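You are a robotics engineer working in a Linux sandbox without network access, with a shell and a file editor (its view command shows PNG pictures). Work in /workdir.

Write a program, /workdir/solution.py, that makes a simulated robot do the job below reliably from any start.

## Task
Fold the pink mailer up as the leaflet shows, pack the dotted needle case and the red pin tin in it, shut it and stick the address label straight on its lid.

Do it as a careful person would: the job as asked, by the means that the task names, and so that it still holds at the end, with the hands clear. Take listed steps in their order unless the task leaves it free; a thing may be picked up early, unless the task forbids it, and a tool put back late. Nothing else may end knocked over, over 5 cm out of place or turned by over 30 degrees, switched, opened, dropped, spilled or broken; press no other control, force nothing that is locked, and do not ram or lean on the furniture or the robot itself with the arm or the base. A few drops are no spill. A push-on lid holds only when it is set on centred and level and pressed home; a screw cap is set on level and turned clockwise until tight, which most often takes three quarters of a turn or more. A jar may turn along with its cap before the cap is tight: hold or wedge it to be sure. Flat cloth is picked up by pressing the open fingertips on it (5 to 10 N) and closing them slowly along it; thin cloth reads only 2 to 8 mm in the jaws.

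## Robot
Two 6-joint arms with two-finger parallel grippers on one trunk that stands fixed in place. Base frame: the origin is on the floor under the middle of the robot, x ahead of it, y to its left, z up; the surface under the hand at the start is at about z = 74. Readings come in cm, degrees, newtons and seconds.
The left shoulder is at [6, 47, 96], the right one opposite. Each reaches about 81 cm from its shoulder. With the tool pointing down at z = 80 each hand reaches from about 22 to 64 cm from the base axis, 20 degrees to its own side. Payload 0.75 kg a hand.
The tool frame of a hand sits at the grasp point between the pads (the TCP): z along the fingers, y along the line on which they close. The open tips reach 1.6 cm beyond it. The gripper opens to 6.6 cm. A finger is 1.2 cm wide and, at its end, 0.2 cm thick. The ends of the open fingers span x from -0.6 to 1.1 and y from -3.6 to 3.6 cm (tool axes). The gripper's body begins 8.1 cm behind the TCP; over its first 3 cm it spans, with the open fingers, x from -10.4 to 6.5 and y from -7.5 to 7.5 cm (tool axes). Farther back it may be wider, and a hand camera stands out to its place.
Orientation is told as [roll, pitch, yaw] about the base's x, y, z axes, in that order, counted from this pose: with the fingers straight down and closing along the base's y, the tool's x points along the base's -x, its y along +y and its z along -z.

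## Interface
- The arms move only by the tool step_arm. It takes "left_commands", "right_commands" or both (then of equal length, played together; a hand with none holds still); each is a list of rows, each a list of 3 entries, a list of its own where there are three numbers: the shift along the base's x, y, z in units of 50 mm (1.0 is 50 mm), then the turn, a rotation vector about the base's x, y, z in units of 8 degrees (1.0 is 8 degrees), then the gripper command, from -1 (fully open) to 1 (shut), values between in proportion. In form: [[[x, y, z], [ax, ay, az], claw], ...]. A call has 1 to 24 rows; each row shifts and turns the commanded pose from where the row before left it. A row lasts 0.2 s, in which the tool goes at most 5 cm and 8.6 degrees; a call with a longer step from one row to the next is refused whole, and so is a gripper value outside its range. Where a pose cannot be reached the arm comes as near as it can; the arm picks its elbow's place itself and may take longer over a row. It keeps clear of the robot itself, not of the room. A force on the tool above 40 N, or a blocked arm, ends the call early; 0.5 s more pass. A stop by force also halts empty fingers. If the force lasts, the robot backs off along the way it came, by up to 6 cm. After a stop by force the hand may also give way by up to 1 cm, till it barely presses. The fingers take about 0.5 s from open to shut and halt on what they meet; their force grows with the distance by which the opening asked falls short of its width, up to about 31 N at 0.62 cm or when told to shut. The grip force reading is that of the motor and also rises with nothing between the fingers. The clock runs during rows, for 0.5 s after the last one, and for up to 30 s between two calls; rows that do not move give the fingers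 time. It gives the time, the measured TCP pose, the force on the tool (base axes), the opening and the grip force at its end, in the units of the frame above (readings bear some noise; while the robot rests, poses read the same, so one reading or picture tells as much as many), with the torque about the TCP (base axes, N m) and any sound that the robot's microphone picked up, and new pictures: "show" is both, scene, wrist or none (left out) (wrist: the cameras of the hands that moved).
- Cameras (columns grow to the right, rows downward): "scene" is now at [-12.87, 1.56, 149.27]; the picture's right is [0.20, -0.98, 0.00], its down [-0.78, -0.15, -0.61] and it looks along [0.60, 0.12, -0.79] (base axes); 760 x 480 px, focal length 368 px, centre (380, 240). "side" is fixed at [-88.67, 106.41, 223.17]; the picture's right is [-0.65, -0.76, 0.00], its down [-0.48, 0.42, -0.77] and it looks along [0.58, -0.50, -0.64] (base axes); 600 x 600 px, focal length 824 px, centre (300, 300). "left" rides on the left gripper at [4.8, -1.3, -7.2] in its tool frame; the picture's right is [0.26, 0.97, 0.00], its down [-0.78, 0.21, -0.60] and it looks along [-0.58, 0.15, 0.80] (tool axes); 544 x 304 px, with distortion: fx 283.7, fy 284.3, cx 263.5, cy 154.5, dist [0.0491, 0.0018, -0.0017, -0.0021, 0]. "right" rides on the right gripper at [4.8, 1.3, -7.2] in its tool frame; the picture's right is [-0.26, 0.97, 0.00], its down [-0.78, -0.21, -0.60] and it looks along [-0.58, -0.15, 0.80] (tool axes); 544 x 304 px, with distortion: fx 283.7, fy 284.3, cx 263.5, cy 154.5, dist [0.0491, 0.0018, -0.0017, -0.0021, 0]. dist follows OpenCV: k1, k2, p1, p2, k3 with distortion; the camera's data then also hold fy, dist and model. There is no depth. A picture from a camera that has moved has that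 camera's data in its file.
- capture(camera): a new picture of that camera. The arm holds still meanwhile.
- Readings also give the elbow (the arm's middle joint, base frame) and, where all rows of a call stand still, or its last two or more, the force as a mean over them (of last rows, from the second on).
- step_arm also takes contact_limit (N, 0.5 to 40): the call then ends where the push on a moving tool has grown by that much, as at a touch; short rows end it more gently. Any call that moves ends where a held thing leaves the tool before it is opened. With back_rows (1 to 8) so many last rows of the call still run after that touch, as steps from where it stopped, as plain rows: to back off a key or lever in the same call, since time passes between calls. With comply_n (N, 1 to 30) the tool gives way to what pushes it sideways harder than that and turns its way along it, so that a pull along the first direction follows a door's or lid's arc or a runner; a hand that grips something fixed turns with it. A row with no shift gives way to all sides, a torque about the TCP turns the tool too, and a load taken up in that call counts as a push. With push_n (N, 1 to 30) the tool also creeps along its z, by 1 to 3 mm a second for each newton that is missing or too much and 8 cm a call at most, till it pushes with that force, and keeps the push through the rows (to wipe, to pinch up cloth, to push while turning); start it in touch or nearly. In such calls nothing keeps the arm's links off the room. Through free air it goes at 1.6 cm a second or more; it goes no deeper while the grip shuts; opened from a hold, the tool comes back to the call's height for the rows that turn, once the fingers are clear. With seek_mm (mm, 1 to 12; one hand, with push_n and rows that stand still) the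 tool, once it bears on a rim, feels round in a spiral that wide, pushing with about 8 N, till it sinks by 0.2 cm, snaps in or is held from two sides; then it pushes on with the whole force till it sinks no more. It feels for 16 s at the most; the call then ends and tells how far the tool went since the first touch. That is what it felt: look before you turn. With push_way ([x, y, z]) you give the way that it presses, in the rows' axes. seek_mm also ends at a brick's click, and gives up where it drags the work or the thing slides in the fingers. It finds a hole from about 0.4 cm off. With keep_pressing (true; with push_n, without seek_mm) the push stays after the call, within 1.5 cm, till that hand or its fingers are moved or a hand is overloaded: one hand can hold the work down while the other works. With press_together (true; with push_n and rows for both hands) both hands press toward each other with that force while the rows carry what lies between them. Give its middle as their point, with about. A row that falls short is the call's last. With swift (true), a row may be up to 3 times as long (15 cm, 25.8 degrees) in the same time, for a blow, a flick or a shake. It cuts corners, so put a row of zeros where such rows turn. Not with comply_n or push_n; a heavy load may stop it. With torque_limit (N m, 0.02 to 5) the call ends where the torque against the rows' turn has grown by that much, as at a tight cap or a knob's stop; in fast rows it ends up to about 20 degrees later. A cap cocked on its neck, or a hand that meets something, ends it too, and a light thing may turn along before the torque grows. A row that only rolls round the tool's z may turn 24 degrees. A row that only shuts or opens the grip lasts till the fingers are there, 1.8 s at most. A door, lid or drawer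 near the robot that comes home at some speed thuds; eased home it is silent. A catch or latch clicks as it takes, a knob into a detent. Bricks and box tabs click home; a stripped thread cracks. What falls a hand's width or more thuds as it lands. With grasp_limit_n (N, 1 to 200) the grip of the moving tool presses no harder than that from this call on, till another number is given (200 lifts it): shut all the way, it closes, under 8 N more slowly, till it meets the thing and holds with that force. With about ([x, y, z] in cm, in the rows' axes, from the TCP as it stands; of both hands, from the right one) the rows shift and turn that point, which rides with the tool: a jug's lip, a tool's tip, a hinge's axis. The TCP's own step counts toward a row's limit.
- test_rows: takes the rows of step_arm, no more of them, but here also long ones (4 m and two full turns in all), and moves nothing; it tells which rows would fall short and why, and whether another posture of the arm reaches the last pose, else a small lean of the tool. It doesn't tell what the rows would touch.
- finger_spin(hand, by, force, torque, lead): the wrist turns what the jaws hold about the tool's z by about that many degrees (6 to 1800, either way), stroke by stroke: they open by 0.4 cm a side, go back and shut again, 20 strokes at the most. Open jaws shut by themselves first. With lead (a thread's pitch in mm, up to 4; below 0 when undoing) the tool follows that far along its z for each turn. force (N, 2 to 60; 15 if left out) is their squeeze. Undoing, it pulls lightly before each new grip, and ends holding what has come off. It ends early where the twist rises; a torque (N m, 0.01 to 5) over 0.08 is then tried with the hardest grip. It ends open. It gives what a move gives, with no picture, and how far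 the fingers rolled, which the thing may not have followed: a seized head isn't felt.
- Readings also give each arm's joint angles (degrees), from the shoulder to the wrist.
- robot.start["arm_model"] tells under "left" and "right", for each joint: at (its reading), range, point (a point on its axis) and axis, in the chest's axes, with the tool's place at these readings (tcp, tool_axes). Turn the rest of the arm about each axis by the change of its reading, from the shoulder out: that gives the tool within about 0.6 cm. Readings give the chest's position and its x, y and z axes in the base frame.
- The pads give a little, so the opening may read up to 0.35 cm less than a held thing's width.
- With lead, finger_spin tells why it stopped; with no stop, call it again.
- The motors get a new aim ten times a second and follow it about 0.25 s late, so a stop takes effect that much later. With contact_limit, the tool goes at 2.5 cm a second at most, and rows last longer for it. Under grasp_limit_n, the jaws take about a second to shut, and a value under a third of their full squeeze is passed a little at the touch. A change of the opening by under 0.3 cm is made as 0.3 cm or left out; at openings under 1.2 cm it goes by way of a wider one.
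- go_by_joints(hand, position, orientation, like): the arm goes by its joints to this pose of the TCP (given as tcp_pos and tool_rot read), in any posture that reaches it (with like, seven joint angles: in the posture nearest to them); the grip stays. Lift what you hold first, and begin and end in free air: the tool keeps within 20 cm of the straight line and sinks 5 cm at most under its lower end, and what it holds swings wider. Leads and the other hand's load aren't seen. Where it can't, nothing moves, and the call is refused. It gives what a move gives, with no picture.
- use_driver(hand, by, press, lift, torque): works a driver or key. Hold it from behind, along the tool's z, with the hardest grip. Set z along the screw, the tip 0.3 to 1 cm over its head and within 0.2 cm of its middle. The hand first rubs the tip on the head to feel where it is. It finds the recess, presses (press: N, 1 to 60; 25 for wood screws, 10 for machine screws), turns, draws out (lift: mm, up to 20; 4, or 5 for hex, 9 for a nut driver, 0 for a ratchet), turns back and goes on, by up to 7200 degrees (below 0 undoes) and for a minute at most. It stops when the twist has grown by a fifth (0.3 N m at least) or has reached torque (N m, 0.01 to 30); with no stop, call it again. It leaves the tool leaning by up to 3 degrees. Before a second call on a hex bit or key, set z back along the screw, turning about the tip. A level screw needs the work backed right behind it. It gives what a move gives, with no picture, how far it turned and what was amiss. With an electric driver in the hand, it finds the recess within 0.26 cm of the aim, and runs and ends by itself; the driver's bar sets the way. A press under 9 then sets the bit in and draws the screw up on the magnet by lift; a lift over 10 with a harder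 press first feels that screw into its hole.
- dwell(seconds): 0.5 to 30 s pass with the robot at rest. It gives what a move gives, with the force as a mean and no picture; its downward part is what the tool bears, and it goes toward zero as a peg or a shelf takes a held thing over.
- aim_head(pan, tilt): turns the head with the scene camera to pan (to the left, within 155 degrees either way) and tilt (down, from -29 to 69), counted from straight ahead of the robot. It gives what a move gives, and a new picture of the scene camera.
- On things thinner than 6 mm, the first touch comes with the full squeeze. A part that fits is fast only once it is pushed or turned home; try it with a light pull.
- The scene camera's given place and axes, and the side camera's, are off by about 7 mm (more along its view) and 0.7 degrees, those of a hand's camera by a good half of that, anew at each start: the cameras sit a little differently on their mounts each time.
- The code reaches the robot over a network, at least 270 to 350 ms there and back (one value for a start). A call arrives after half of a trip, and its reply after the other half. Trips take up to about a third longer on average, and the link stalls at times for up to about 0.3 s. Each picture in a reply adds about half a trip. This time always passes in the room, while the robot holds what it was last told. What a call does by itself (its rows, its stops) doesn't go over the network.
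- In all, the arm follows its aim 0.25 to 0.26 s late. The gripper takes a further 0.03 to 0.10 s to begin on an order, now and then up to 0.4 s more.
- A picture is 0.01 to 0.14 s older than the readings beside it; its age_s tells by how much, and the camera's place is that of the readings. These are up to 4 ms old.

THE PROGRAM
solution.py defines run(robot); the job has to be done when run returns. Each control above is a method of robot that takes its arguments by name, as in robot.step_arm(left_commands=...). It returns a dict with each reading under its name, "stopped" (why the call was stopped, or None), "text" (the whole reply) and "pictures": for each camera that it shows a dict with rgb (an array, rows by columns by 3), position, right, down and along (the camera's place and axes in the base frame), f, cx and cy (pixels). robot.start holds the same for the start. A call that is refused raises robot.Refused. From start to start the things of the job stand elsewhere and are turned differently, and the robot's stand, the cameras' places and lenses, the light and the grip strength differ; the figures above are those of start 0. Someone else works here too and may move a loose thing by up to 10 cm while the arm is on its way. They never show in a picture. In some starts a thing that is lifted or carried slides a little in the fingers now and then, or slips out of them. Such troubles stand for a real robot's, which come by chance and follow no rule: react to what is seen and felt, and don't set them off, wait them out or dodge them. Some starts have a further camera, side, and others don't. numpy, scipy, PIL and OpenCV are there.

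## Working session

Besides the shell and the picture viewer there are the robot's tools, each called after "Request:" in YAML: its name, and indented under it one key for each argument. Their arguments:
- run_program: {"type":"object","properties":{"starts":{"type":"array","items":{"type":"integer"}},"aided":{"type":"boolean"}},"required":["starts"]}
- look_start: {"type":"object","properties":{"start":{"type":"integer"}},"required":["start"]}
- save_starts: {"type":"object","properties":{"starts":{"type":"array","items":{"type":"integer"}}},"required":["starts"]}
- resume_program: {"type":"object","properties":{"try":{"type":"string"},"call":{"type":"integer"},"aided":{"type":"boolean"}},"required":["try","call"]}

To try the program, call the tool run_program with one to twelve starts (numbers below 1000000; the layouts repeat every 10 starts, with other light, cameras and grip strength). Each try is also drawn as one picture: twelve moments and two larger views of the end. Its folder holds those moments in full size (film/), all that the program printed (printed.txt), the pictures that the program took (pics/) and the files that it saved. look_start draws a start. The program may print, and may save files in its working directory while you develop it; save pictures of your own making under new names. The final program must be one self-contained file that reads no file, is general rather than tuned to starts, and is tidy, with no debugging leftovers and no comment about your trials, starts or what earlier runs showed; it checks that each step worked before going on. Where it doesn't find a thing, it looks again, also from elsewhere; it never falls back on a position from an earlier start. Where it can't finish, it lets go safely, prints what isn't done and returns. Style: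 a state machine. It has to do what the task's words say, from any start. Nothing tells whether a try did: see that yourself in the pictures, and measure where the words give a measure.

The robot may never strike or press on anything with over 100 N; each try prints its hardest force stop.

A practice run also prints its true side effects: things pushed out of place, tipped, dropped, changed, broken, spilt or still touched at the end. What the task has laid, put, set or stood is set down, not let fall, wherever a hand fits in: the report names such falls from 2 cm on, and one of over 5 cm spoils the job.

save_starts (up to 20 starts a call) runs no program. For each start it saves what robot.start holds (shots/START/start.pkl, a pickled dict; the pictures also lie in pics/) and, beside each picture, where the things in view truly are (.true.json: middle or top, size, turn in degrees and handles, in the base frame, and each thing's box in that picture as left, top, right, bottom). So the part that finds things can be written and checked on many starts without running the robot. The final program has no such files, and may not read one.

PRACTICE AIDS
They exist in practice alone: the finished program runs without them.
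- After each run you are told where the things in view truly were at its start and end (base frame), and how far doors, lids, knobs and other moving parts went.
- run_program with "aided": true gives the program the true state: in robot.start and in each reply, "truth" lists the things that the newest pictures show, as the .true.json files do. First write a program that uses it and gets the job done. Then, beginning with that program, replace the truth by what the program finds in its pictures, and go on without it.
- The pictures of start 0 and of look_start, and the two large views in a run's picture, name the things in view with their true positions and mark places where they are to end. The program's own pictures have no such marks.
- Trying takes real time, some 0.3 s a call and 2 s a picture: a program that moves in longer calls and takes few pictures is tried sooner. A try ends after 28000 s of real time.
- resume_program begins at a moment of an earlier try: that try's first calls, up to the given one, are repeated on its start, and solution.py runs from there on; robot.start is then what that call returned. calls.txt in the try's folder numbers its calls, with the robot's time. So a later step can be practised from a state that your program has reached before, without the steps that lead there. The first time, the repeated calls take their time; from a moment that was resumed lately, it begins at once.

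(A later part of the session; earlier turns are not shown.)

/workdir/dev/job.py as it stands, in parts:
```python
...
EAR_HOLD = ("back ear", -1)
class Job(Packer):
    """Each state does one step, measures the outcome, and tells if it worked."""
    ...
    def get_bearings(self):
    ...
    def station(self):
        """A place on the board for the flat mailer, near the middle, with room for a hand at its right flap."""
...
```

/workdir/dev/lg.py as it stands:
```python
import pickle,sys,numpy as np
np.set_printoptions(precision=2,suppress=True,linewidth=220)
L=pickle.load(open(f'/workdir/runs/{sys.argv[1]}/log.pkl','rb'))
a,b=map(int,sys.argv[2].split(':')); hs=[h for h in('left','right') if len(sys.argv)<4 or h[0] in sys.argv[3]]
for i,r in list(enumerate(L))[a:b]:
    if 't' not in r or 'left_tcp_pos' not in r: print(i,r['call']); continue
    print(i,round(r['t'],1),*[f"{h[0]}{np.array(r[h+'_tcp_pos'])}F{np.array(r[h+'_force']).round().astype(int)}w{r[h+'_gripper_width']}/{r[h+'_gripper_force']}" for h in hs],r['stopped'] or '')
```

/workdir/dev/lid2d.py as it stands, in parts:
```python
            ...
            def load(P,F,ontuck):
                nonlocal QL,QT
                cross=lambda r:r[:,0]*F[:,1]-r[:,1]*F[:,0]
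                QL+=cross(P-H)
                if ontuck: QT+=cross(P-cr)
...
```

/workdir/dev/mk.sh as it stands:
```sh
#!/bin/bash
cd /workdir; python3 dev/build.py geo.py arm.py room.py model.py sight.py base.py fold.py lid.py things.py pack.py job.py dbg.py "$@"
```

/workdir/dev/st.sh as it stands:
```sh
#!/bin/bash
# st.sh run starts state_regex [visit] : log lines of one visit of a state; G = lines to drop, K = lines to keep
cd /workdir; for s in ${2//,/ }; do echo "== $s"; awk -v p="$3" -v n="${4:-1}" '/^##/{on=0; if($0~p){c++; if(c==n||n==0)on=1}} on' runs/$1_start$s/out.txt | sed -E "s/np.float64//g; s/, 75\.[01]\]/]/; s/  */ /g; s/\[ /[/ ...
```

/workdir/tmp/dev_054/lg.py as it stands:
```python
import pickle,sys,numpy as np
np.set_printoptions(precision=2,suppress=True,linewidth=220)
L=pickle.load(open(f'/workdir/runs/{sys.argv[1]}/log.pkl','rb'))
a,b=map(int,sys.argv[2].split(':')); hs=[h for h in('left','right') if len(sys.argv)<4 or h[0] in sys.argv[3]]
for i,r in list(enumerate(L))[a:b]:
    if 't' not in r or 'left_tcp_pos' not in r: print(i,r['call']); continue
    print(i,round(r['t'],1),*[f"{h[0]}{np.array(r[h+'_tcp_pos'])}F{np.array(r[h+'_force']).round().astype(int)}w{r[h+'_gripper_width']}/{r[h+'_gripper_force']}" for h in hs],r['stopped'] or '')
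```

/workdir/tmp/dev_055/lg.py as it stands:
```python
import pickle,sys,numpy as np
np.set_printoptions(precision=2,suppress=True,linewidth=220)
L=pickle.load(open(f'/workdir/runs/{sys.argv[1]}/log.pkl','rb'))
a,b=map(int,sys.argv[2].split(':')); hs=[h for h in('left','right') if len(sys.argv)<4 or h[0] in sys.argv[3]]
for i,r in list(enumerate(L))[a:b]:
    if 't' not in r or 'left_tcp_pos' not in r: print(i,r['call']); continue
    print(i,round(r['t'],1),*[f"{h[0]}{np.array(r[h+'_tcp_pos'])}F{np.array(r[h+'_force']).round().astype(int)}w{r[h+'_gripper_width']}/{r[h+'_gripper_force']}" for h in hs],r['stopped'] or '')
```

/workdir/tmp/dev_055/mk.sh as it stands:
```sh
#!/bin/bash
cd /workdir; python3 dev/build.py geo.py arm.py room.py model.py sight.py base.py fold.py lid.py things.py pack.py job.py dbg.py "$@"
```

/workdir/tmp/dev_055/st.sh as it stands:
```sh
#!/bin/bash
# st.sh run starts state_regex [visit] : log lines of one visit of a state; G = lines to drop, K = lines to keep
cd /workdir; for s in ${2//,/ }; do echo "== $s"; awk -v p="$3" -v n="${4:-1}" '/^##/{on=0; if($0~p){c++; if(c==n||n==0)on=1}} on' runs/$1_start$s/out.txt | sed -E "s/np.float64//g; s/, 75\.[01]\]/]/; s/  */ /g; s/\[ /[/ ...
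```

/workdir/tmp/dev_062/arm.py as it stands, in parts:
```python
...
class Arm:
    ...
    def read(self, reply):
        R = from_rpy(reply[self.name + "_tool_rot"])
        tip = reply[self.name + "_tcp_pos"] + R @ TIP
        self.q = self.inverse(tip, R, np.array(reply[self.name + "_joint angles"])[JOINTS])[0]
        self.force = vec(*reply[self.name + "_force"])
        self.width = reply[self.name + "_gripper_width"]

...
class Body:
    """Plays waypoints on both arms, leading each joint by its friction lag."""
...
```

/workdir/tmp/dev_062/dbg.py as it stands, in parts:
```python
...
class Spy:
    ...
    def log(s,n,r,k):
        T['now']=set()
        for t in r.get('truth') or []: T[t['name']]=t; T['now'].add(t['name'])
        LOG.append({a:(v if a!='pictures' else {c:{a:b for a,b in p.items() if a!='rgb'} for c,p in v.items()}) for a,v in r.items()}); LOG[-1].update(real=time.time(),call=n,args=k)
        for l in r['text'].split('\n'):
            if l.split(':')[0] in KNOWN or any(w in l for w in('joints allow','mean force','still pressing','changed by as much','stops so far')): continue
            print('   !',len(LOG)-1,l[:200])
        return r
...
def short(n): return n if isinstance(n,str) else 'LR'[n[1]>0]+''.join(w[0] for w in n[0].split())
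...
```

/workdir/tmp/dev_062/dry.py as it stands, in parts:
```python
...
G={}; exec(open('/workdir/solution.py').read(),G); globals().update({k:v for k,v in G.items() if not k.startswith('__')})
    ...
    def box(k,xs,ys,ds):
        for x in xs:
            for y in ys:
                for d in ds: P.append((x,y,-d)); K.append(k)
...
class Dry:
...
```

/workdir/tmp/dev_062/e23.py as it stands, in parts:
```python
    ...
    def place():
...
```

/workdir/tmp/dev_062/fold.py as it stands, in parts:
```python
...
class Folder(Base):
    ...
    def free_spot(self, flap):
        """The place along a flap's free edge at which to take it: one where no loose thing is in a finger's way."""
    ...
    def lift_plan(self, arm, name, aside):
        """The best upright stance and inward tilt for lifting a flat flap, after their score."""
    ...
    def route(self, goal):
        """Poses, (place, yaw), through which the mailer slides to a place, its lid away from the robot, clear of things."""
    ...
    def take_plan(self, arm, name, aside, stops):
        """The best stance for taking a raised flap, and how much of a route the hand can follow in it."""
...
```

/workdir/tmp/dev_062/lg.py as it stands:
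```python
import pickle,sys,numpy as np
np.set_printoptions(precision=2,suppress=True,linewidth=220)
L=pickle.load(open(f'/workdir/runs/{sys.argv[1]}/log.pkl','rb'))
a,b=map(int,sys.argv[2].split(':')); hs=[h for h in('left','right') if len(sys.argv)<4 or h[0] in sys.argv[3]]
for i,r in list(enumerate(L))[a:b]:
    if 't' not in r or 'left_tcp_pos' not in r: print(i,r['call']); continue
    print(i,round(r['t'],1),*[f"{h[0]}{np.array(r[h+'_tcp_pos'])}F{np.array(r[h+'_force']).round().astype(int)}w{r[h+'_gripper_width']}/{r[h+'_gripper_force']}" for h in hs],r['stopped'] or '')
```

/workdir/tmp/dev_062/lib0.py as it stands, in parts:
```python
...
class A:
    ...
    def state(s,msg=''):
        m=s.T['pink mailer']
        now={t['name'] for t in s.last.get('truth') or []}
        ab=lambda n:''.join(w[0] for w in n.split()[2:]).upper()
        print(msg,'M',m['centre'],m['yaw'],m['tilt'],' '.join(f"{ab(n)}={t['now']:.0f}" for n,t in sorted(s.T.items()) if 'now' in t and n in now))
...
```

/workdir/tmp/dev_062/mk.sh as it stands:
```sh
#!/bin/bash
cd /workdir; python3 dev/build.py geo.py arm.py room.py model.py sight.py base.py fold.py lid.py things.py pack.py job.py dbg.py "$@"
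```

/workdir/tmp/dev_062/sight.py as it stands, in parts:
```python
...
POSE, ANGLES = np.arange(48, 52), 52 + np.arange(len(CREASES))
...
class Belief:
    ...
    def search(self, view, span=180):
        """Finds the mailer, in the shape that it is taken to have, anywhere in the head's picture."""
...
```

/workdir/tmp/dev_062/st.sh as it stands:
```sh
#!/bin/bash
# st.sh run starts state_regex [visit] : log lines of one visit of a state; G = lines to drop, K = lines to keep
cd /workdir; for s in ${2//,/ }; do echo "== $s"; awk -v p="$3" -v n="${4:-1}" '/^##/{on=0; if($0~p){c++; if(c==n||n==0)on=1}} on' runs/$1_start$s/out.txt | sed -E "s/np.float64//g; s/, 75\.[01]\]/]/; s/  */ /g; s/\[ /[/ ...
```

```bash
cd /workdir; python3 - <<'P'
import re
for s in (30,31,32,33,34,36,37,38):
    st='';out=[]
    for l in open(f'runs/062_start{s}/out.txt'):
        if l.startswith('##'):
            st=' '.join(l.split()[1:-4]); 
            if re.search('(crease|fold|latch) the (left|right) (rim|side)',st): out.append('\n  '+st[:5]+' '+st.split()[2][0]+':')
            else: st=''
            continue
        if not st: continue
        S='L' if 'left' in st else 'R'
        g=lambda n:(re.search(r' '+S+n+r'=(-?\d+)',l) or [0,'?'])[1]
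        w=l.split()
        if w[0] in('over','squeezed','left','on','creased','broken','pressed'):
            tilt=re.search(r'\]-?\d+/(\d+)',l)[1]
            wd=l.split('|')[0].split()[-1] if w[0] in('squeezed',) else ''
            out.append(f"{w[0][:2]}{wd}({g('OW')},{g('WT')},{g('IW')}){'T'+tilt if int(tilt)>2 else ''}")
        if 'click' in l: out.append('CLICK')
    print(s,' '.join(out))
P
```

```text
30 
  creas l: on(92,20,42) br(90,68,24) cr(89,83,25) 
  fold  l: ov(90,62,26) ov(90,78,55) ov(90,89,65) sq1.06(90,70,110) CLICK pr(90,82,99) le(90,81,98) 
  latch l: on(90,81,98) br(90,87,92) cr(90,94,85) 
  creas r: on(90,9,58) br(90,16,70) cr(84,88,25) 
  fold  r: ov(82,57,41) ov(86,78,60) ov(88,90,66) sq1.12(90,74,106) CLICK pr(90,80,100) le(90,80,99) 
  latch r: on(90,80,99) br(90,87,92) cr(90,94,85)
31 
  creas l: on(90,13,57) br(92,27,59) cr(87,85,36) 
  fold  l: ov(86,54,40) ov(90,75,62) ov(88,80,74) sq1.07(90,70,110) pr(90,72,108) pr(90,76,105) pr(90,78,102) le(90,76,103) 
  latch l: on(90,76,103) CLICK br(91,86,93) cr(90,94,85) 
  creas r: on(90,17,36) br(90,66,24) cr(88,99,19) 
  fold  r: ov(86,68,22) ov(89,98,34) ov(89,98,55) sq2.55(90,89,72) le(52,58,38) 
  creas r: on(86,58,38) br(86,83,38) cr(89,96,64)T48 
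  fold  r: ov(84,58,39) ov(86,78,58) ov(89,92,64) sq1.33(90,69,109) le(90,80,99) 
  latch r: CLICK on(90,80,99) br(90,90,89) cr(90,94,85)
32 
  creas l: on(93,13,40) br(88,79,19) cr(90,80,23) 
  fold  l: ov(89,61,26) ov(90,72,62) ov(88,78,79) sq1.17(90,70,110) pr(90,72,108) pr(90,74,107) pr(90,75,105) le(90,74,105) 
  latch l: on(90,74,105) CLICK br(90,84,95) cr(90,94,85) 
  creas r: on(90,6,14) br(91,15,14) cr(91,23,14) 
  creas r: on(90,26,22) br(90,71,17) cr(89,98,13) 
  fold  r: ov(89,72,14) ov(88,98,32) ov(89,98,56) sq2.23(90,80,86) le(52,58,45) 
  creas r: on(83,58,45) br(90,58,45) cr(76,58,45) 
  fold  r: ov(83,58,45) ov(86,71,66) ov(88,84,71) sq1.15(90,71,109) CLICK pr(90,80,100) le(90,81,99) 
  latch r: on(90,81,99) br(90,89,90) cr(90,94,85)
33 
  creas l: on(91,15,42) br(91,52,34) cr(87,86,26) 
  fold  l: ov(89,63,25) ov(90,80,54) ov(90,90,65) sq1.03(90,69,111) pr(90,72,108) CLICK pr(90,79,101) le(90,80,100) 
  latch l: on(90,80,100) br(90,87,92) cr(90,94,85) 
  creas r: on(90,16,38) br(90,61,26) cr(88,99,17) 
  fold  r: ov(86,69,22) ov(88,98,34) ov(89,98,58) sq2.59(90,91,70) le(52,58,37) 
  creas r: on(84,58,37) br(85,85,37) cr(89,98,62)T32 
  fold  r: ov(83,61,38) ov(87,82,56) ov(89,98,60) sq2.56(90,88,73) le(52,58,41) 
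  creas r: on(86,58,40) br(84,82,40) cr(85,86,36) 
  fold  r: ov(85,58,41) ov(86,79,58) ov(88,90,63) sq2.35(90,83,81) le(52,58,45) 
  creas r: on(83,58,45) br(84,79,45) cr(84,84,35) 
  fold  r: ov(85,58,45) ov(86,78,60) ov(88,86,68) sq1.06(90,72,108) CLICK pr(90,80,101) le(90,80,100) 
  latch r: on(90,80,100) br(90,89,90) cr(90,94,85)
34 
  creas l: on(89,10,65) br(92,22,64) cr(87,82,37) 
  fold  l: ov(85,54,42) ov(88,76,62) ov(88,75,80) sq1.07(90,69,111) pr(90,70,110) pr(90,73,107) pr(90,77,104) le(90,76,103) 
  latch l: on(90,76,103) CLICK br(91,85,94) cr(90,94,85) 
  creas r: on(90,10,61) br(90,26,61) cr(85,87,34) 
  fold  r: ov(85,53,40) ov(86,77,58) ov(88,88,66) sq1.09(90,71,109) CLICK pr(90,80,101) le(90,79,100) 
  latch r: on(90,79,100) br(90,87,92) cr(90,94,85)
36 
  creas l: on(89,10,64) br(92,34,55) cr(88,84,47) 
  fold  l: ov(87,52,42) ov(90,66,69) ov(88,80,75) sq0.97(90,68,112) pr(90,70,110) pr(90,73,107) pr(90,77,103) le(90,76,103) 
  latch l: on(90,76,103) CLICK br(90,85,94) cr(90,94,85) 
  creas r: on(90,10,53) br(90,18,68) cr(83,90,21) 
  fold  r: ov(84,53,39) ov(86,79,57) ov(88,90,65) sq1.17(90,72,109) pr(90,78,102) CLICK pr(90,81,100) le(90,81,98) 
  latch r: on(90,81,98) br(90,87,92) cr(90,94,85)
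37 
  creas l: on(90,12,52) br(90,64,44) cr(88,87,46) 
  fold  l: ov(86,55,38) ov(88,78,60) ov(88,79,79) sq0.97(90,69,111) pr(90,71,109) pr(90,75,106) pr(90,78,103) le(90,76,103) 
  latch l: on(90,77,102) CLICK br(90,87,93) cr(90,94,85) 
  creas r: on(90,10,60) br(90,27,60) cr(84,89,24) 
  fold  r: ov(85,55,41) ov(86,78,60) ov(88,89,66) sq1.05(90,72,108) CLICK pr(90,80,100) le(90,80,100) 
  latch r: on(90,80,100) br(90,88,91) cr(90,94,85)
38 
  creas l: on(92,13,37) br(91,58,32) cr(89,86,26) 
  fold  l: ov(89,64,25) ov(90,82,53) ov(88,86,70) sq1.04(90,72,109) pr(90,74,106) pr(90,77,104) pr(90,79,101) CLICK le(90,79,100) 
  latch l: on(90,79,100) br(90,88,92) cr(90,94,85) 
  creas r: on(90,16,35) br(90,68,22) cr(88,99,19) 
  fold  r: ov(84,71,21) ov(88,98,36) ov(89,98,54) sq2.64(90,92,68) le(52,58,35) 
  creas r: on(77,60,36) br(80,86,23) cr(81,87,24) 
  fold  r: ov(84,59,36) ov(86,82,54) ov(89,98,58) sq2.64(90,90,71) le(52,58,39) 
  creas r: on(85,58,39) br(84,83,39) cr(85,87,34) 
  fold  r: ov(84,60,39) ov(86,79,58) ov(89,94,61) sq2.58(90,88,74) le(52,58,42) 
  creas r: on(83,58,42) br(82,86,27) cr(83,87,27) 
  fold  r: ov(83,58,42) ov(87,80,61) ov(88,89,67) sq1.68(90,71,102) le(90,80,99) 
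  latch r: CLICK on(90,80,99) br(90,90,89) cr(90,94,85)
```

```bash
cd /workdir; cat > dev/jump.py <<'P'
# things that moved while both hands were far from them
import sys,pickle,re,glob,numpy as np
np.set_printoptions(precision=1,suppress=True)
for run in sys.argv[1:]:
    L=pickle.load(open(f'{run}/log.pkl','rb')); marks=[(int(l.split()[-3]),' '.join(l.split()[1:-4])) for l in open(f'{run}/out.txt') if l.startswith('##')]
    last={}
    for i,r in enumerate(L):
        for t in r.get('truth') or []:
            if 'centre' not in t or t['name'] not in('pink mailer','red pin tin','dotted needle case','address label'): continue
            if t['name'] in last:
                j,p=last[t['name']]; d=np.linalg.norm(np.subtract(t['centre'],p['centre'])[:2])
                low=min(L[k][h+'_tcp_pos'][2] for k in range(j,i+1) if 'left_tcp_pos' in L[k] for h in('left','right') if np.linalg.norm(np.subtract(L[k][h+'_tcp_pos'],p['centre'])[:2])<(26 if 'mailer' in t['name'] else 9)) if any(np.linalg.norm(np.subtract(L[k][h+'_tcp_pos'],p['centre'])[:2])<(26 if 'mailer' in t['name'] else 9) for k in range(j,i+1) if 'left_tcp_pos' in L[k] for h in('left','right')) else 99
                if d>2.5 and low>79.5:
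                    print(run[-11:],t['name'],'calls',j,i,'t',round(r['t']),[m for n,m in marks if n<=i][-1],np.array(p['centre']),round(p['yaw']),'->',np.array(t['centre']),round(t['yaw']),'low',round(low,1))
            last[t['name']]=i,t
P
python3 dev/jump.py runs/055_* runs/062_* | grep -v "label\b.*label\|shut the lid" | cut -c1-170; X="s/\{.*\}//" W=150 N=40 G="guess\|press\|tilt" dev/st.sh 062 39 "lift the flaps|front wall" 0
```

```text
055_start20 pink mailer calls 28 29 t 96 place the mailer [36.5 -2.  75.8] -67 -> [35.6  2.1 75.6] -91 low 79.9
055_start20 pink mailer calls 178 179 t 591 fold the left side [35.8  2.1 75.1] -84 -> [35.4 -1.5 78.2] -87 low 80.6
055_start22 pink mailer calls 220 221 t 706 centre the box [36.8  3.3 75. ] -76 -> [35.1 -1.1 75.1] -89 low 79.6
055_start22 dotted needle case calls 232 233 t 740 pack the needle case [34.1 24.  78.9] 1 -> [35.8  0.9 82.7] 1 low 79.7
055_start22 red pin tin calls 245 246 t 778 pack the pin tin [37.6 27.4 78.4] 59 -> [34.7 24.  78.6] 29 low 79.5
055_start22 red pin tin calls 246 247 t 783 pack the pin tin [34.7 24.  78.6] 29 -> [36.4 -2.4 81.9] 29 low 79.6
055_start23 pink mailer calls 172 173 t 564 fold the left side [36.3 13.4 81.6] -96 -> [35.8 16.2 88.1] -96 low 87.4
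055_start23 pink mailer calls 179 180 t 589 fold the left side [36.9 16.1 77.6] -97 -> [35.1 13.1 77.4] -103 low 80.0
055_start23 pink mailer calls 184 185 t 602 fold the left side [34.2 12.7 75.1] -102 -> [36.9 12.4 75.1] -90 low 79.7
055_start24 pink mailer calls 148 149 t 496 fold the left side [38.2  4.4 81.4] -94 -> [37.7  7.4 87.7] -94 low 87.6
055_start24 pink mailer calls 175 176 t 581 fold the left side [39.9 10.8 78.5] -97 -> [39.8 14.8 82.6] -97 low 84.9
055_start25 pink mailer calls 27 28 t 91 place the mailer [ 40.2 -10.7  75.1] -89 -> [37.3 -2.6 75.2] -89 low 82.5
055_start25 pink mailer calls 28 29 t 93 place the mailer [37.3 -2.6 75.2] -89 -> [37.8 -5.6 75.1] -87 low 82.4
055_start25 pink mailer calls 40 41 t 130 place the mailer [38.1 -5.7 75.2] -87 -> [37.1 -2.  75.3] -89 low 82.2
055_start25 pink mailer calls 53 54 t 171 place the mailer [37.7 -4.5 75.3] -88 -> [37.1 -2.  75.3] -90 low 82.3
055_start26 pink mailer calls 166 167 t 536 fold the right side [34.5 -7.4 79. ] -94 -> [ 34.1 -10.7  75. ] -94 low 87.3
055_start26 pink mailer calls 184 185 t 587 fold the right side [ 31.7 -11.6  77.5] -89 -> [ 31.4 -16.7  80.6] -90 low 85.1
055_start28 pink mailer calls 45 46 t 154 place the mailer [39.5 -8.8 75.5] -47 -> [35.1 -4.  75.5] -90 low 79.6
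055_start28 pink mailer calls 178 179 t 593 fold the left side [38.3  0.7 79.4] -95 -> [37.7  4.2 75.2] -95 low 87.5
055_start29 pink mailer calls 156 157 t 512 fold the left side [39.2  9.1 81.4] -85 -> [38.2 11.7 87.7] -85 low 87.5
062_start30 pink mailer calls 80 81 t 264 place the mailer [36.3 -0.4 75.8] -67 -> [35.3  3.6 75.6] -90 low 79.8
062_start30 dotted needle case calls 291 292 t 906 pack the needle case [35.4 22.9 79.2] -2 -> [36.3 -0.1 82.7] -2 low 80.2
062_start31 dotted needle case calls 268 269 t 831 pack the needle case [34.7 23.7 78.7] 179 -> [36.3  0.6 82.4] 179 low 79.7
062_start32 red pin tin calls 57 58 t 178 lift the flaps [35.7 30.5 75.7] 91 -> [40.9 29.3 75.7] 91 low 81.7
062_start32 pink mailer calls 263 264 t 800 centre the box [36.3  8.6 75. ] -91 -> [34.9 -0.7 75.1] -90 low 79.7
062_start32 dotted needle case calls 275 276 t 834 pack the needle case [34.1 24.3 79. ] 1 -> [35.5  1.2 82.7] 1 low 79.8
062_start32 red pin tin calls 289 290 t 879 pack the pin tin [34.  24.3 78.5] 43 -> [35.7 -1.9 81.9] 42 low 79.5
062_start32 pink mailer calls 357 358 t 1067 fold the tuck [36.2 -0.4 75. ] -80 -> [37.7 -3.1 75. ] -74 low 81.1
062_start32 dotted needle case calls 357 358 t 1067 fold the tuck [36.4  3.4 76. ] 10 -> [37.5  0.7 76. ] 16 low 81.1
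062_start32 red pin tin calls 357 358 t 1067 fold the tuck [37.1 -3.3 76. ] 52 -> [38.9 -6.1 76. ] 58 low 99
062_start32 pink mailer calls 363 364 t 1082 fold the tuck [38.  -3.5 75. ] -73 -> [40.1 -5.8 75. ] -70 low 81.1
062_start32 dotted needle case calls 363 364 t 1082 fold the tuck [37.7  0.4 76. ] 17 -> [39.7 -1.9 76. ] 19 low 81.1
062_start32 red pin tin calls 363 364 t 1082 fold the tuck [39.1 -6.4 76. ] 58 -> [41.4 -8.7 76. ] 61 low 99
062_start32 red pin tin calls 369 370 t 1098 fold the tuck [41.8 -9.1 76. ] 62 -> [ 43.8 -10.7  76. ] 65 low 99
062_start32 pink mailer calls 375 376 t 1115 fold the tuck [43.8 -8.9 75. ] -65 -> [ 45.9 -10.6  75. ] -61 low 82.3
062_start32 dotted needle case calls 375 376 t 1115 fold the tuck [42.8 -4.8 76. ] 23 -> [44.7 -6.5 76. ] 27 low 82.3
062_start32 red pin tin calls 375 376 t 1115 fold the tuck [ 45.  -11.4  76. ] 65 -> [ 47.2 -13.   76. ] 69 low 99
062_start33 pink mailer calls 309 310 t 954 centre the box [40.8  5.5 75.1] -118 -> [35.8 -1.4 75.1] -90 low 79.7
062_start33 dotted needle case calls 321 322 t 992 pack the needle case [35.3 23.7 78.8] 0 -> [36.8  0.4 82.6] 0 low 79.8
062_start33 pink mailer calls 402 403 t 1234 fold the tuck [36.4 -1.4 75. ] -84 -> [37.7 -4.4 75. ] -77 low 79.6
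062_start33 dotted needle case calls 402 403 t 1234 fold the tuck [36.5  2.3 76. ] 7 -> [37.4 -0.7 76. ] 14 low 79.6
062_start33 red pin tin calls 402 403 t 1234 fold the tuck [37.3 -4.4 76. ] -52 -> [39.  -7.7 76. ] -45 low 99
062_start33 pink mailer calls 408 409 t 1249 fold the tuck [37.7 -4.5 75. ] -77 -> [39.5 -7.2 75. ] -72 low 79.5
062_start33 dotted needle case calls 408 409 t 1249 fold the tuck [37.4 -0.8 76. ] 14 -> [38.8 -3.5 76. ] 19 low 79.5
062_start33 red pin tin calls 408 409 t 1249 fold the tuck [39.  -7.7 76. ] -45 -> [ 41.1 -10.5  76. ] -40 low 99
062_start33 pink mailer calls 414 415 t 1266 fold the tuck [39.6 -7.4 75. ] -71 -> [41.9 -9.7 75. ] -68 low 79.9
062_start33 dotted needle case calls 414 415 t 1266 fold the tuck [38.9 -3.6 76. ] 19 -> [41.  -5.9 76. ] 22 low 79.9
062_start33 red pin tin calls 414 415 t 1266 fold the tuck [ 41.2 -10.6  76. ] -40 -> [ 43.8 -12.8  76. ] -36 low 99
062_start33 dotted needle case calls 421 422 t 1286 fold the tuck [43.2 -7.3 76. ] 19 -> [40.  -7.6 76. ] 34 low 82.1
062_start34 pink mailer calls 26 27 t 85 place the mailer [34.9 -5.5 75. ] -56 -> [35.8 -0.4 75.2] -89 low 79.5
062_start34 dotted needle case calls 234 235 t 727 pack the needle case [42.4 23.4 78.7] -85 -> [36.1 24.6 79.1] 180 low 79.8
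062_start34 dotted needle case calls 235 236 t 732 pack the needle case [36.1 24.6 79.1] 180 -> [37.5  1.5 82.6] 180 low 80.1
062_start34 red pin tin calls 262 263 t 814 pack the pin tin [36.3 24.7 78.6] 80 -> [37.3 -1.4 81.8] 80 low 79.7
062_start35 pink mailer calls 50 51 t 158 place the mailer [ 40.  -11.6  75.1] -89 -> [37.3  0.5 75.2] -90 low 82.3
062_start35 pink mailer calls 51 52 t 160 place the mailer [37.3  0.5 75.2] -90 -> [37.6 -2.4 75.1] -88 low 82.5
062_start36 dotted needle case calls 87 88 t 284 fold the back wall [47.1 23.8 75.7] -101 -> [44.6 24.3 77.6] -101 low 99
062_start36 dotted needle case calls 89 90 t 286 fold the back wall [44.6 24.3 77.6] -101 -> [47.4 23.7 75.7] -101 low 99
062_start36 pink mailer calls 228 229 t 712 centre the box [38.   0.7 75. ] -86 -> [34.9 -1.4 75.1] -91 low 79.7
062_start36 dotted needle case calls 240 241 t 748 pack the needle case [34.6 23.6 79. ] -180 -> [35.6  0.5 82.6] -180 low 79.8
062_start37 pink mailer calls 234 235 t 736 pack the needle case [35.3  0.5 75. ] -95 -> [35.8 -2.3 75. ] -107 low 79.7
062_start37 dotted needle case calls 234 235 t 736 pack the needle case [38.4 25.5 78.9] -8 -> [37.9  2.2 82.7] -8 low 79.7
062_start37 red pin tin calls 247 248 t 777 pack the pin tin [31.  30.3 78.7] 161 -> [41.7 24.5 77.8] 84 low 79.8
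062_start38 pink mailer calls 27 28 t 95 place the mailer [39.5 -7.5 75.5] -47 -> [35.2 -1.9 75.7] -91 low 80.0
062_start38 dotted needle case calls 312 313 t 947 pack the needle case [35.8 23.5 79. ] 179 -> [36.4  0.2 82.5] 179 low 79.9
062_start38 red pin tin calls 331 332 t 1003 pack the pin tin [35.1 23.2 78.6] 39 -> [36.1 -3.1 82. ] 39 low 79.6
062_start39 pink mailer calls 55 56 t 168 lift the flaps [38.8  5.3 77.1] -94 -> [42.2  5.  75.1] -105 low 81.6
== 39
## lift the flaps n 32 t 94
 lift front 32 -0.18 | M[37.8, 4.6]-90 LBE=42
 glance 1.0 [-0.18 0.02 0.01] 0.1 | M[37.8, 4.6]-90 
 lift (inner, 1) 42 0.18 | M[38.0, 4.7]-90 FW=18
 glance 0.98 [-0.51 0.1 0.] -0.1 | M[38.0, 4.7]-90 FW=18
 lift (inner, -1) 42 0.0 | M[42.2, 5.0]-105 FW=18 RIW=16
 glance 0.0 [0. 0. 0.] 0.0 | M[42.2, 5.0]-105 FW=18 LBE=42 RIW=16
head 0.99 [42.22 5.01 74.94 -105.4] | M[42.2, 5.0]-105 FW=18 LBE=42 RIW=16
look 1.0 | M[42.2, 5.0]-105 LBE=42 RIW=16
 n 61 t 189 [42.24 5.07 74.94] -105.5 
## lift the flaps n 61 t 189
 lift (inner, -1) 42 0.0 | M[42.2, 5.0]-105 FW=18 LBE=42 RIW=16
 glance 1.0 [0.07 0.03 0.] 0.1 | M[42.2, 5.0]-105 FW=18 LBE=42
look 1.0 | M[42.1, 4.2]-105 FW=18 LBE=42 LIW=18 RIW=16
 n 75 t 234 [42.15 4.31 74.94] -105.5 
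## fold the front wall n 75 t 234
 front [-0.08 -0.19 -0.79] [-4.6 1.4 1.8] | M[42.2, 4.0]-104 FW=81 LBE=42 LIW=18
 front [0.3 -0.04 -0.56] [-2.2 2.3 17.1] | M[42.5, 3.8]-102 FW=150 LBE=42 LFE=-39 LIW=18 RFE=-39
look 0.95 | M[42.5, 3.8]-102 FW=87 LBE=42 LFE=-17 LIW=18 RFE=-17 RIW=16
 n 85 t 267 [42.61 3.91 74.94] -102.1 
```

```bash
cd /workdir; X="s/\{.*\}//; s/, approached as far as the arm can//; s/\(1 is at the shoulder\)//" W=140 N=75 G="guess\|press\|glance" dev/st.sh 062 30 "place the mailer" 0;  X="s/\{.*\}//; s/, approached as far as the arm can//; s/\(1 is at the shoulder\)//" W=140 N=26 G="guess\|press\|glance\|^look" dev/st.sh 062 35 "place the mailer" 0
```

```text
== 30
## place the mailer n 7 t 25
place [35.5 4.23 75.22] left (back ear, -1) | M[40.1, -9.2]5 
 lift (back ear, -1) 37 0.18 | M[40.1, -9.2]5 
 tilt -16 6.21 3.73 [3.1 -6.3 13.8] | M[40.9, -9.0]5 LBE=3
 ! 18 left hand out of reach: row 12 (row 12: the arm is stretched; short by 0.6 cm and 4.0 degrees)
look 0.97 | M[40.8, -9.0]5 LBE=3
 n 19 t 63 [40.75 -8.78 75.16] 5.3 
## place the mailer n 19 t 63
place [35.5 4.23 75.16] left (back ear, -1) | M[40.8, -9.0]5 LBE=3
 lift (back ear, -1) 37 0.18 | M[40.8, -9.0]5 LBE=3
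 ! 22 left hand out of reach: row 3 (row 3: joint 2 at its end ; short by 0.6 cm and 4.0 degrees)
 tilt -16 5.86 5.02 [-1.1 -7.7 15.4] | M[41.0, -9.1]4 LBE=5
 ! 31 left hand out of reach: row 7 (row 7: joint 2 at its end ; short by 0.3 cm and 2.0 degrees)
 tilt -37 5.86 4.64 [-0.2 -8.1 15.1] | M[40.9, -8.9]3 LBE=5
 ! 32 left hand out of reach: row 1 (row 1: joint 2 at its end ; short by 1.1 cm and 1.0 degrees)
 ! 33 stopped in row 1 (left hand):  50 N
STOP stopped in row 1 (left hand):  50 N
## place the mailer n 33 t 103
 ! 34 left hand out of reach: row 8 (row 8: joint 2 at its end ; short by 1.1 cm and 0.0 degrees)
 ! 37 right hand out of reach: row 8 (row 8: the arm is stretched; short by 0.4 cm and 2.0 degrees)
look 0.99 | M[41.0, -9.0]3 LBE=5
 n 37 t 116 [40.75 -8.71 75.12] 3.8 
place [35.5 4.23 75.12] left (back ear, -1) | M[41.0, -9.0]3 LBE=5
 lift (back ear, -1) 42 0.34 | M[41.0, -9.0]3 LBE=5
 tilt -16 4.83 1.02 [-0.3 -3.5 13.7] | M[40.6, -8.6]5 LBE=5
 ! 49 left hand out of reach: row 12 (row 12: joint 2 at its end ; short by 0.3 cm and 2.0 degrees)
look 0.96 | M[40.5, -8.5]4 LBE=3
 n 50 t 159 [40.35 -8.36 75.13] 4.8 
## place the mailer n 50 t 159
place [35.5 4.23 75.13] left (back ear, -1) | M[40.5, -8.5]4 LBE=3
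 lift (back ear, -1) 37 0.18 | M[40.5, -8.5]4 LBE=3
 tilt -16 6.08 5.92 [-5.1 2.9 19.7] | M[40.8, -8.6]4 LBE=28
 tilt -37 6.08 5.5 [-5.4 2.2 20.3] | M[40.9, -8.6]4 LBE=54
 ! 65 stopped in row 3 (right hand):  40 N
STOP stopped in row 3 (right hand):  40 N
## place the mailer n 65 t 210
 ! 68 left hand out of reach: row 12 (row 12: joint 2 at its end ; short by 0.6 cm and 5.0 degrees)
look 1.0 | M[41.5, -8.1]5 LBE=24
 n 69 t 222 [41.44 -7.78 75.14] 5.3 
place [35.5 4.23 75.14] left (back ear, -1) | M[41.5, -8.1]5 LBE=24
 take 0.18 | M[41.6, -8.0]5 LBE=80
look 1.0 | M[35.4, 3.5]-91 LBE=45
 n 84 t 271 [35.25 3.7 75.17] -90.5 
== 35
## place the mailer n 7 t 27
place [37.79 -1.58 74.98] left (inner, -1) | M[39.4, -9.0]-90 
 lift (inner, -1) 27 -0.18 | M[39.4, -9.0]-90 
 tilt -16 5.95 5.91 [-3.3 4.2 23.7] | M[39.6, -10.6]-88 LIW=12 LWT=6
 tilt -27 5.95 5.85 [-4.1 6.7 27.7] | M[39.6, -10.6]-88 LIW=22 LWT=8
 take 0.0 | M[39.7, -10.4]-90 LIW=6
 n 30 t 91 [39.76 -10.5 74.98] -90.1 
## place the mailer n 30 t 91
place [37.79 -1.58 74.98] left (inner, -1) | M[39.7, -10.4]-90 LIW=6
 lift (inner, -1) 27 -0.34 | M[39.7, -10.4]-90 LIW=6
 tilt -16 6.14 6.06 [-1.9 6.1 24.] | M[40.1, -11.3]-88 LIW=17 LWT=7
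 tilt -27 6.14 6.0 [-2.4 8.2 25.4] | M[40.1, -11.4]-89 LIW=25 LWT=11
 take 0.19 | M[40.0, -11.6]-89 LIW=32 LOW=21 LWT=25
 n 54 t 166 [37.73 -2.52 75.] -88.1 
## place the mailer n 54 t 166
place [37.79 -1.58 75.] left (inner, -1) | M[37.6, -2.4]-88 LIW=16 LOW=7 LWT=12
 take 0.19 | M[37.7, -2.5, 75.2]-88/1 LIW=30 LOW=24 LWT=23
 n 67 t 205 [37.68 -2.73 75.] -89.0 
## place the mailer n 67 t 205
place [37.79 -1.58 75.] left (inner, -1) | M[37.6, -2.6]-89 LIW=16 LOW=11 LWT=12
 take 0.19 | M[37.6, -2.7, 75.2]-89/1 LIW=30 LOW=26 LWT=22
 n 81 t 246 [37.72 -2.66 75.01] -88.3 
## place the mailer n 81 t 246
place [37.79 -1.58 75.01] left (inner, -1) | M[37.6, -2.5]-88 LIW=17 LOW=12 LWT=12
 take 0.19 | M[37.7, -2.6, 75.2]-88/1 LIW=29 LOW=26 LWT=22
 n 95 t 287 [37.65 -2.64 75.01] -88.7 
```

```bash
cd /workdir; dev/mk.sh; cat > tmp/h1.py <<'P'
import sys,re
src=open('/workdir/dev/dry.py').read().split("for n in sys.argv[1].split")[0]
sys.argv=['x','0']; exec(src)
import time
for n in range(10):
    ROBOT=Dry(n); G['DRY']=ROBOT; j=Job(ROBOT); Body.move=lambda *a,**k:None
    j.get_bearings(); goal=j.station(); stops=j.route(goal); box=j.box
    print(n,box.place[:2],round(box.yaw),'goal',goal[:2],'things',[t.place[:2] for t in j.things])
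    o=[]
    for name in (EAR_HOLD,('inner',-1),('inner',1),'front'):
        a=j.free_spot(name)
        o.append(short(name)+' '+' '.join(f"{arm.name[0]}:{(p:=j.lift_plan(arm,name,a))[0]:.1f}/{p[2]}/{len(j.take_plan(arm,name,a,stops)[1])/len(stops):.1f}" for arm in j.arms))
    print('    ',' | '.join(o))
    o=[]
    for dy in (0,3):
      for yaw in (-90,-84):
        j.belief.state[POSE]=*(goal+(0,dy,0)),yaw; p=j.lift_plan(j.left,EAR_HOLD,7.1); o.append(f'{dy},{yaw}: {p[0]:.1f}/{p[2]}')
    print('     ear at station',' | '.join(o))
P
time python3 tmp/h1.py
```

```text
0 [40.1 -9.2] 5 goal [35.5  2.8] things [array([56.9, 28.1]), array([32. , 26.2])]
     Lbe l:4.5/42/1.0 r:4.7/42/0.4 | Li l:0.5/42/1.0 r:0.9/42/0.5 | Ri l:-115.7/42/0.0 r:-40.2/42/0.0 | front l:-177.9/42/0.0 r:2.5/27/1.0
     ear at station 0,-90: 4.6/27 | 0,-84: 4.6/27 | 3,-90: 4.8/42 | 3,-84: 4.8/42
1 [34.7  0.2] -115 goal [35.5  0.3] things [array([48.3, 31.8]), array([29.6, 24.2])]
     Lbe l:4.4/37/1.0 r:-96.8/42/0.0 | Li l:5.0/42/1.0 r:-176.6/42/0.0 | Ri l:-43.5/42/0.0 r:5.0/42/1.0 | front l:4.2/32/1.0 r:4.4/42/1.0
     ear at station 0,-90: 4.4/27 | 0,-84: 4.4/27 | 3,-90: 4.6/27 | 3,-84: 4.6/27
2 [34.   1.7] -86 goal [35.5  5.2] things [array([49.6, 26.2]), array([35.7, 30.5])]
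     Lbe l:4.6/27/1.0 r:-90.4/42/0.0 | Li l:5.0/42/1.0 r:-142.5/42/0.0 | Ri l:-121.7/42/0.0 r:1.8/42/1.0 | front l:3.2/32/1.0 r:3.4/42/1.0
     ear at station 0,-90: 4.8/32 | 0,-84: 4.8/32 | 3,-90: 4.9/37 | 3,-84: 5.0/42
3 [31.   3.3] -63 goal [35.5  5. ] things [array([49.7, 36.8]), array([36.6, 40. ])]
     Lbe l:5.0/42/1.0 r:-59.7/42/0.0 | Li l:4.8/42/1.0 r:-73.6/42/0.0 | Ri l:-119.4/42/0.0 r:5.0/42/1.0 | front l:4.2/37/1.0 r:4.3/37/1.0
     ear at station 0,-90: 4.8/32 | 0,-84: 4.8/32 | 3,-90: 4.9/37 | 3,-84: 4.9/37
4 [33.8 -4.3] -57 goal [35.5 -0.4] things [array([50.6, 22.1]), array([29.9, 30. ])]
     Lbe l:3.2/27/1.0 r:4.5/42/0.2 | Li l:4.7/42/1.0 r:0.7/42/0.0 | Ri l:-205.3/42/0.0 r:5.0/42/1.0 | front l:3.9/42/1.0 r:4.9/42/1.0
     ear at station 0,-90: 4.4/27 | 0,-84: 4.4/27 | 3,-90: 4.6/27 | 3,-84: 4.6/27
5 [39.4 -9. ] -90 goal [36.8 -1.4] things [array([58.7, 27.3]), array([42.6, 28.8])]
     Lbe l:-66.3/27/1.0 r:-8.6/42/0.2 | Li l:4.4/27/1.0 r:-44.0/42/0.0 | Ri l:-265.7/42/0.0 r:5.0/42/1.0 | front l:-36.8/27/1.0 r:4.9/42/1.0
     ear at station 0,-90: 4.2/27 | 0,-84: 4.2/27 | 3,-90: 4.4/27 | 3,-84: 4.4/27
6 [29.6 -3.6] -91 goal [35.5 -0.8] things [array([46.8, 23.9]), array([29.1, 20.5])]
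     Lbe l:4.4/27/1.0 r:-13.9/42/0.0 | Li l:5.0/42/1.0 r:-85.0/42/0.0 | Ri l:-164.0/42/0.0 r:5.0/42/1.0 | front l:0.6/27/1.0 r:0.9/42/1.0
     ear at station 0,-90: 4.3/32 | 0,-84: 4.4/27 | 3,-90: 4.5/32 | 3,-84: 4.6/27
7 [34.7  1. ] -95 goal [35.5 -0.6] things [array([54.7, 28.7]), array([31.1, 30.2])]
     Lbe l:4.5/32/1.0 r:-95.4/42/0.0 | Li l:5.0/42/1.0 r:-160.9/42/0.0 | Ri l:-106.9/42/0.0 r:5.0/42/1.0 | front l:3.1/27/1.0 r:3.4/42/1.0
     ear at station 0,-90: 4.3/27 | 0,-84: 4.4/27 | 3,-90: 4.6/27 | 3,-84: 4.6/27
8 [ 44.4 -12.6] 10 goal [35.5 -3.6] things [array([50.4, 23.7]), array([28.3, 17.2])]
     Lbe l:4.1/27/1.0 r:4.7/32/0.6 | Li l:-21.9/27/0.0 r:4.9/42/0.7 | Ri l:-157.1/42/0.0 r:-82.5/42/0.0 | front l:-243.7/42/0.0 r:4.9/37/1.0
     ear at station 0,-90: 3.2/27 | 0,-84: 3.0/27 | 3,-90: 4.3/27 | 3,-84: 4.4/27
9 [40.2  1.2] -92 goal [37.5  4. ] things [array([63.4, 25.4]), array([31.4, 24.9])]
     Lbe l:4.2/27/1.0 r:-121.8/42/0.0 | Li l:5.0/42/1.0 r:-175.8/42/0.0 | Ri l:-134.6/42/0.0 r:4.9/37/1.0 | front l:4.0/27/1.0 r:4.6/27/1.0
     ear at station 0,-90: 4.5/32 | 0,-84: 4.6/27 | 3,-90: 4.8/42 | 3,-84: 4.8/42
real	1m29.360s
user	1m28.146s
sys	0m0.687s
```

```bash
cd /workdir; python3 dev/lg.py 062_start30 61:67 r; python3 - <<'P'
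import pickle,numpy as np
L=pickle.load(open('/workdir/runs/062_start30/log.pkl','rb'))
for i in (29,30,31,32,33): print(i,L[i]['left_joint angles'],L[i]['left_force'],L[i]['left_tcp_pos'])
for i in (63,64,65,66,72,73,74): print(i,L[i]['right_joint angles'],L[i]['right_tool_rot'],L[i]['right_tcp_pos'],L[i]['left_tcp_pos'],L[i]['left_tool_rot'],L[i]['left_force'],[len(v) for k,v in L[i]['args'].items() if 'comm' in k])
L=pickle.load(open('/workdir/runs/062_start32/log.pkl','rb'))
for i in range(107,114): print(i,L[i]['left_force'],L[i]['right_force'],L[i]['right_tcp_pos'],L[i]['stopped'])
P
```

```text
61 198.1 r[ 15.2  -48.21 101.34]F[0 0 0]w6.59/0.1 
62 200.5 r[ 15.2  -48.21 101.34]F[1 1 0]w6.59/0.0 
63 203.6 r[ 15.19 -48.22 101.34]F[1 1 1]w6.59/0.0 
64 208.9 r[ 40.31 -10.05  76.68]F[-4 -5  6]w0.0/26.2 
65 210.3 r[41.84 -8.58 76.67]F[4 3 2]w0.0/0.0 stopped in row 3 (right hand): the force on the tool passed its limit at 40 N (the readings are from after the stop); the commanded pose is now the measured one
66 213.0 r[41.83 -8.59 76.67]F[3 4 2]w0.0/0.0 
29 [63.6, 53.7, 0.0, 60.5, 0.5, 63.4, 91.3] [-4.8, 1.4, 22.8] [30.74, -3.08, 76.65]
30 [57.8, 61.7, 0.0, 45.6, 15.4, 78.4, 81.1] [-1.1, -7.7, 15.4] [31.55, -3.23, 76.86]
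31 [54.6, 68.4, 0.0, 34.3, 23.1, 88.8, 79.2] [-0.2, -8.1, 15.1] [31.88, -2.99, 76.9]
32 [54.6, 67.4, 0.0, 36.3, 23.3, 87.0, 78.2] [4.0, -17.1, 28.2] [31.94, -3.01, 76.82]
33 [54.3, 67.3, 0.0, 36.3, 23.3, 89.3, 77.7] [1.6, -1.5, 0.5] [31.76, -2.29, 77.08]
63 [-5.5, -51.3, 0.0, 137.7, -0.9, 96.5, 48.2] [-2.8, 1.2, -53.9] [15.19, -48.22, 101.34] [28.46, -2.99, 82.26] [10.8, -2.6, -82.6] [1.4, -4.7, -1.2] [7]
64 [39.5, 39.4, 0.0, 93.6, 32.6, 38.2, 42.6] [19.9, 12.7, -25.2] [40.31, -10.05, 76.68] [29.55, -2.82, 77.72] [10.8, -3.0, -81.7] [-1.9, 2.6, 0.6] [20, 20]
65 [39.5, 42.3, 0.0, 87.7, 31.7, 40.6, 35.0] [22.2, 9.7, -16.2] [41.84, -8.58, 76.67] [29.58, -2.8, 77.72] [10.8, -2.9, -81.6] [-1.6, 1.1, -0.4] [3]
66 [39.5, 42.3, 0.0, 87.8, 31.7, 40.5, 35.0] [22.3, 9.7, -16.3] [41.83, -8.59, 76.67] [28.52, -3.27, 88.07] [10.7, -2.5, -82.1] [-0.1, -0.4, -1.6] [8]
72 [32.6, -30.2, 0.0, 128.1, -6.1, 80.5, 83.3] [0.8, -6.2, -49.9] [24.27, -37.8, 100.93] [28.67, -2.54, 82.61] [8.5, -1.4, -80.4] [2.7, -5.0, -0.6] [13]
73 [40.9, 49.9, 0.0, 71.8, 23.4, 43.3, 51.4] [22.2, 7.7, -24.1] [46.38, -4.86, 76.75] [29.47, -2.54, 77.9] [9.2, -2.0, -80.8] [-1.3, 2.9, 2.1] [20, 20]
74 [40.2, 51.2, 0.0, 69.7, 25.6, 45.4, 36.8] [23.8, 4.6, -11.7] [46.56, -4.7, 76.51] [29.49, -2.57, 77.9] [9.3, -2.1, -80.8] [-1.3, 2.8, 0.9] [3]
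107 [-2.7, 4.9, 18.9] [-0.2, -2.6, 2.3] [37.06, -4.29, 79.56] None
108 [-2.9, 4.4, 18.1] [-1.2, -2.1, 0.8] [37.86, -1.51, 78.22] None
109 [-1.6, 3.8, 19.3] [2.3, 2.0, -1.1] [36.95, -10.53, 84.81] None
110 [-1.1, 2.6, 19.2] [2.0, -1.0, 2.3] [24.95, -2.96, 78.33] None
111 [-1.6, 3.2, 17.3] [4.1, 2.8, -0.6] [25.02, -3.43, 77.98] None
112 [-1.1, 3.0, 5.5] [0.4, 0.9, 0.1] [30.0, -1.65, 78.85] stopped in row 10 (right hand): the force on the tool passed its limit at 42 N (the readings are from after the stop); the commanded pose is now the measured one
113 [0.2, 0.7, -1.0] [0.1, 1.0, -1.2] [29.98, -1.67, 78.83] None
```

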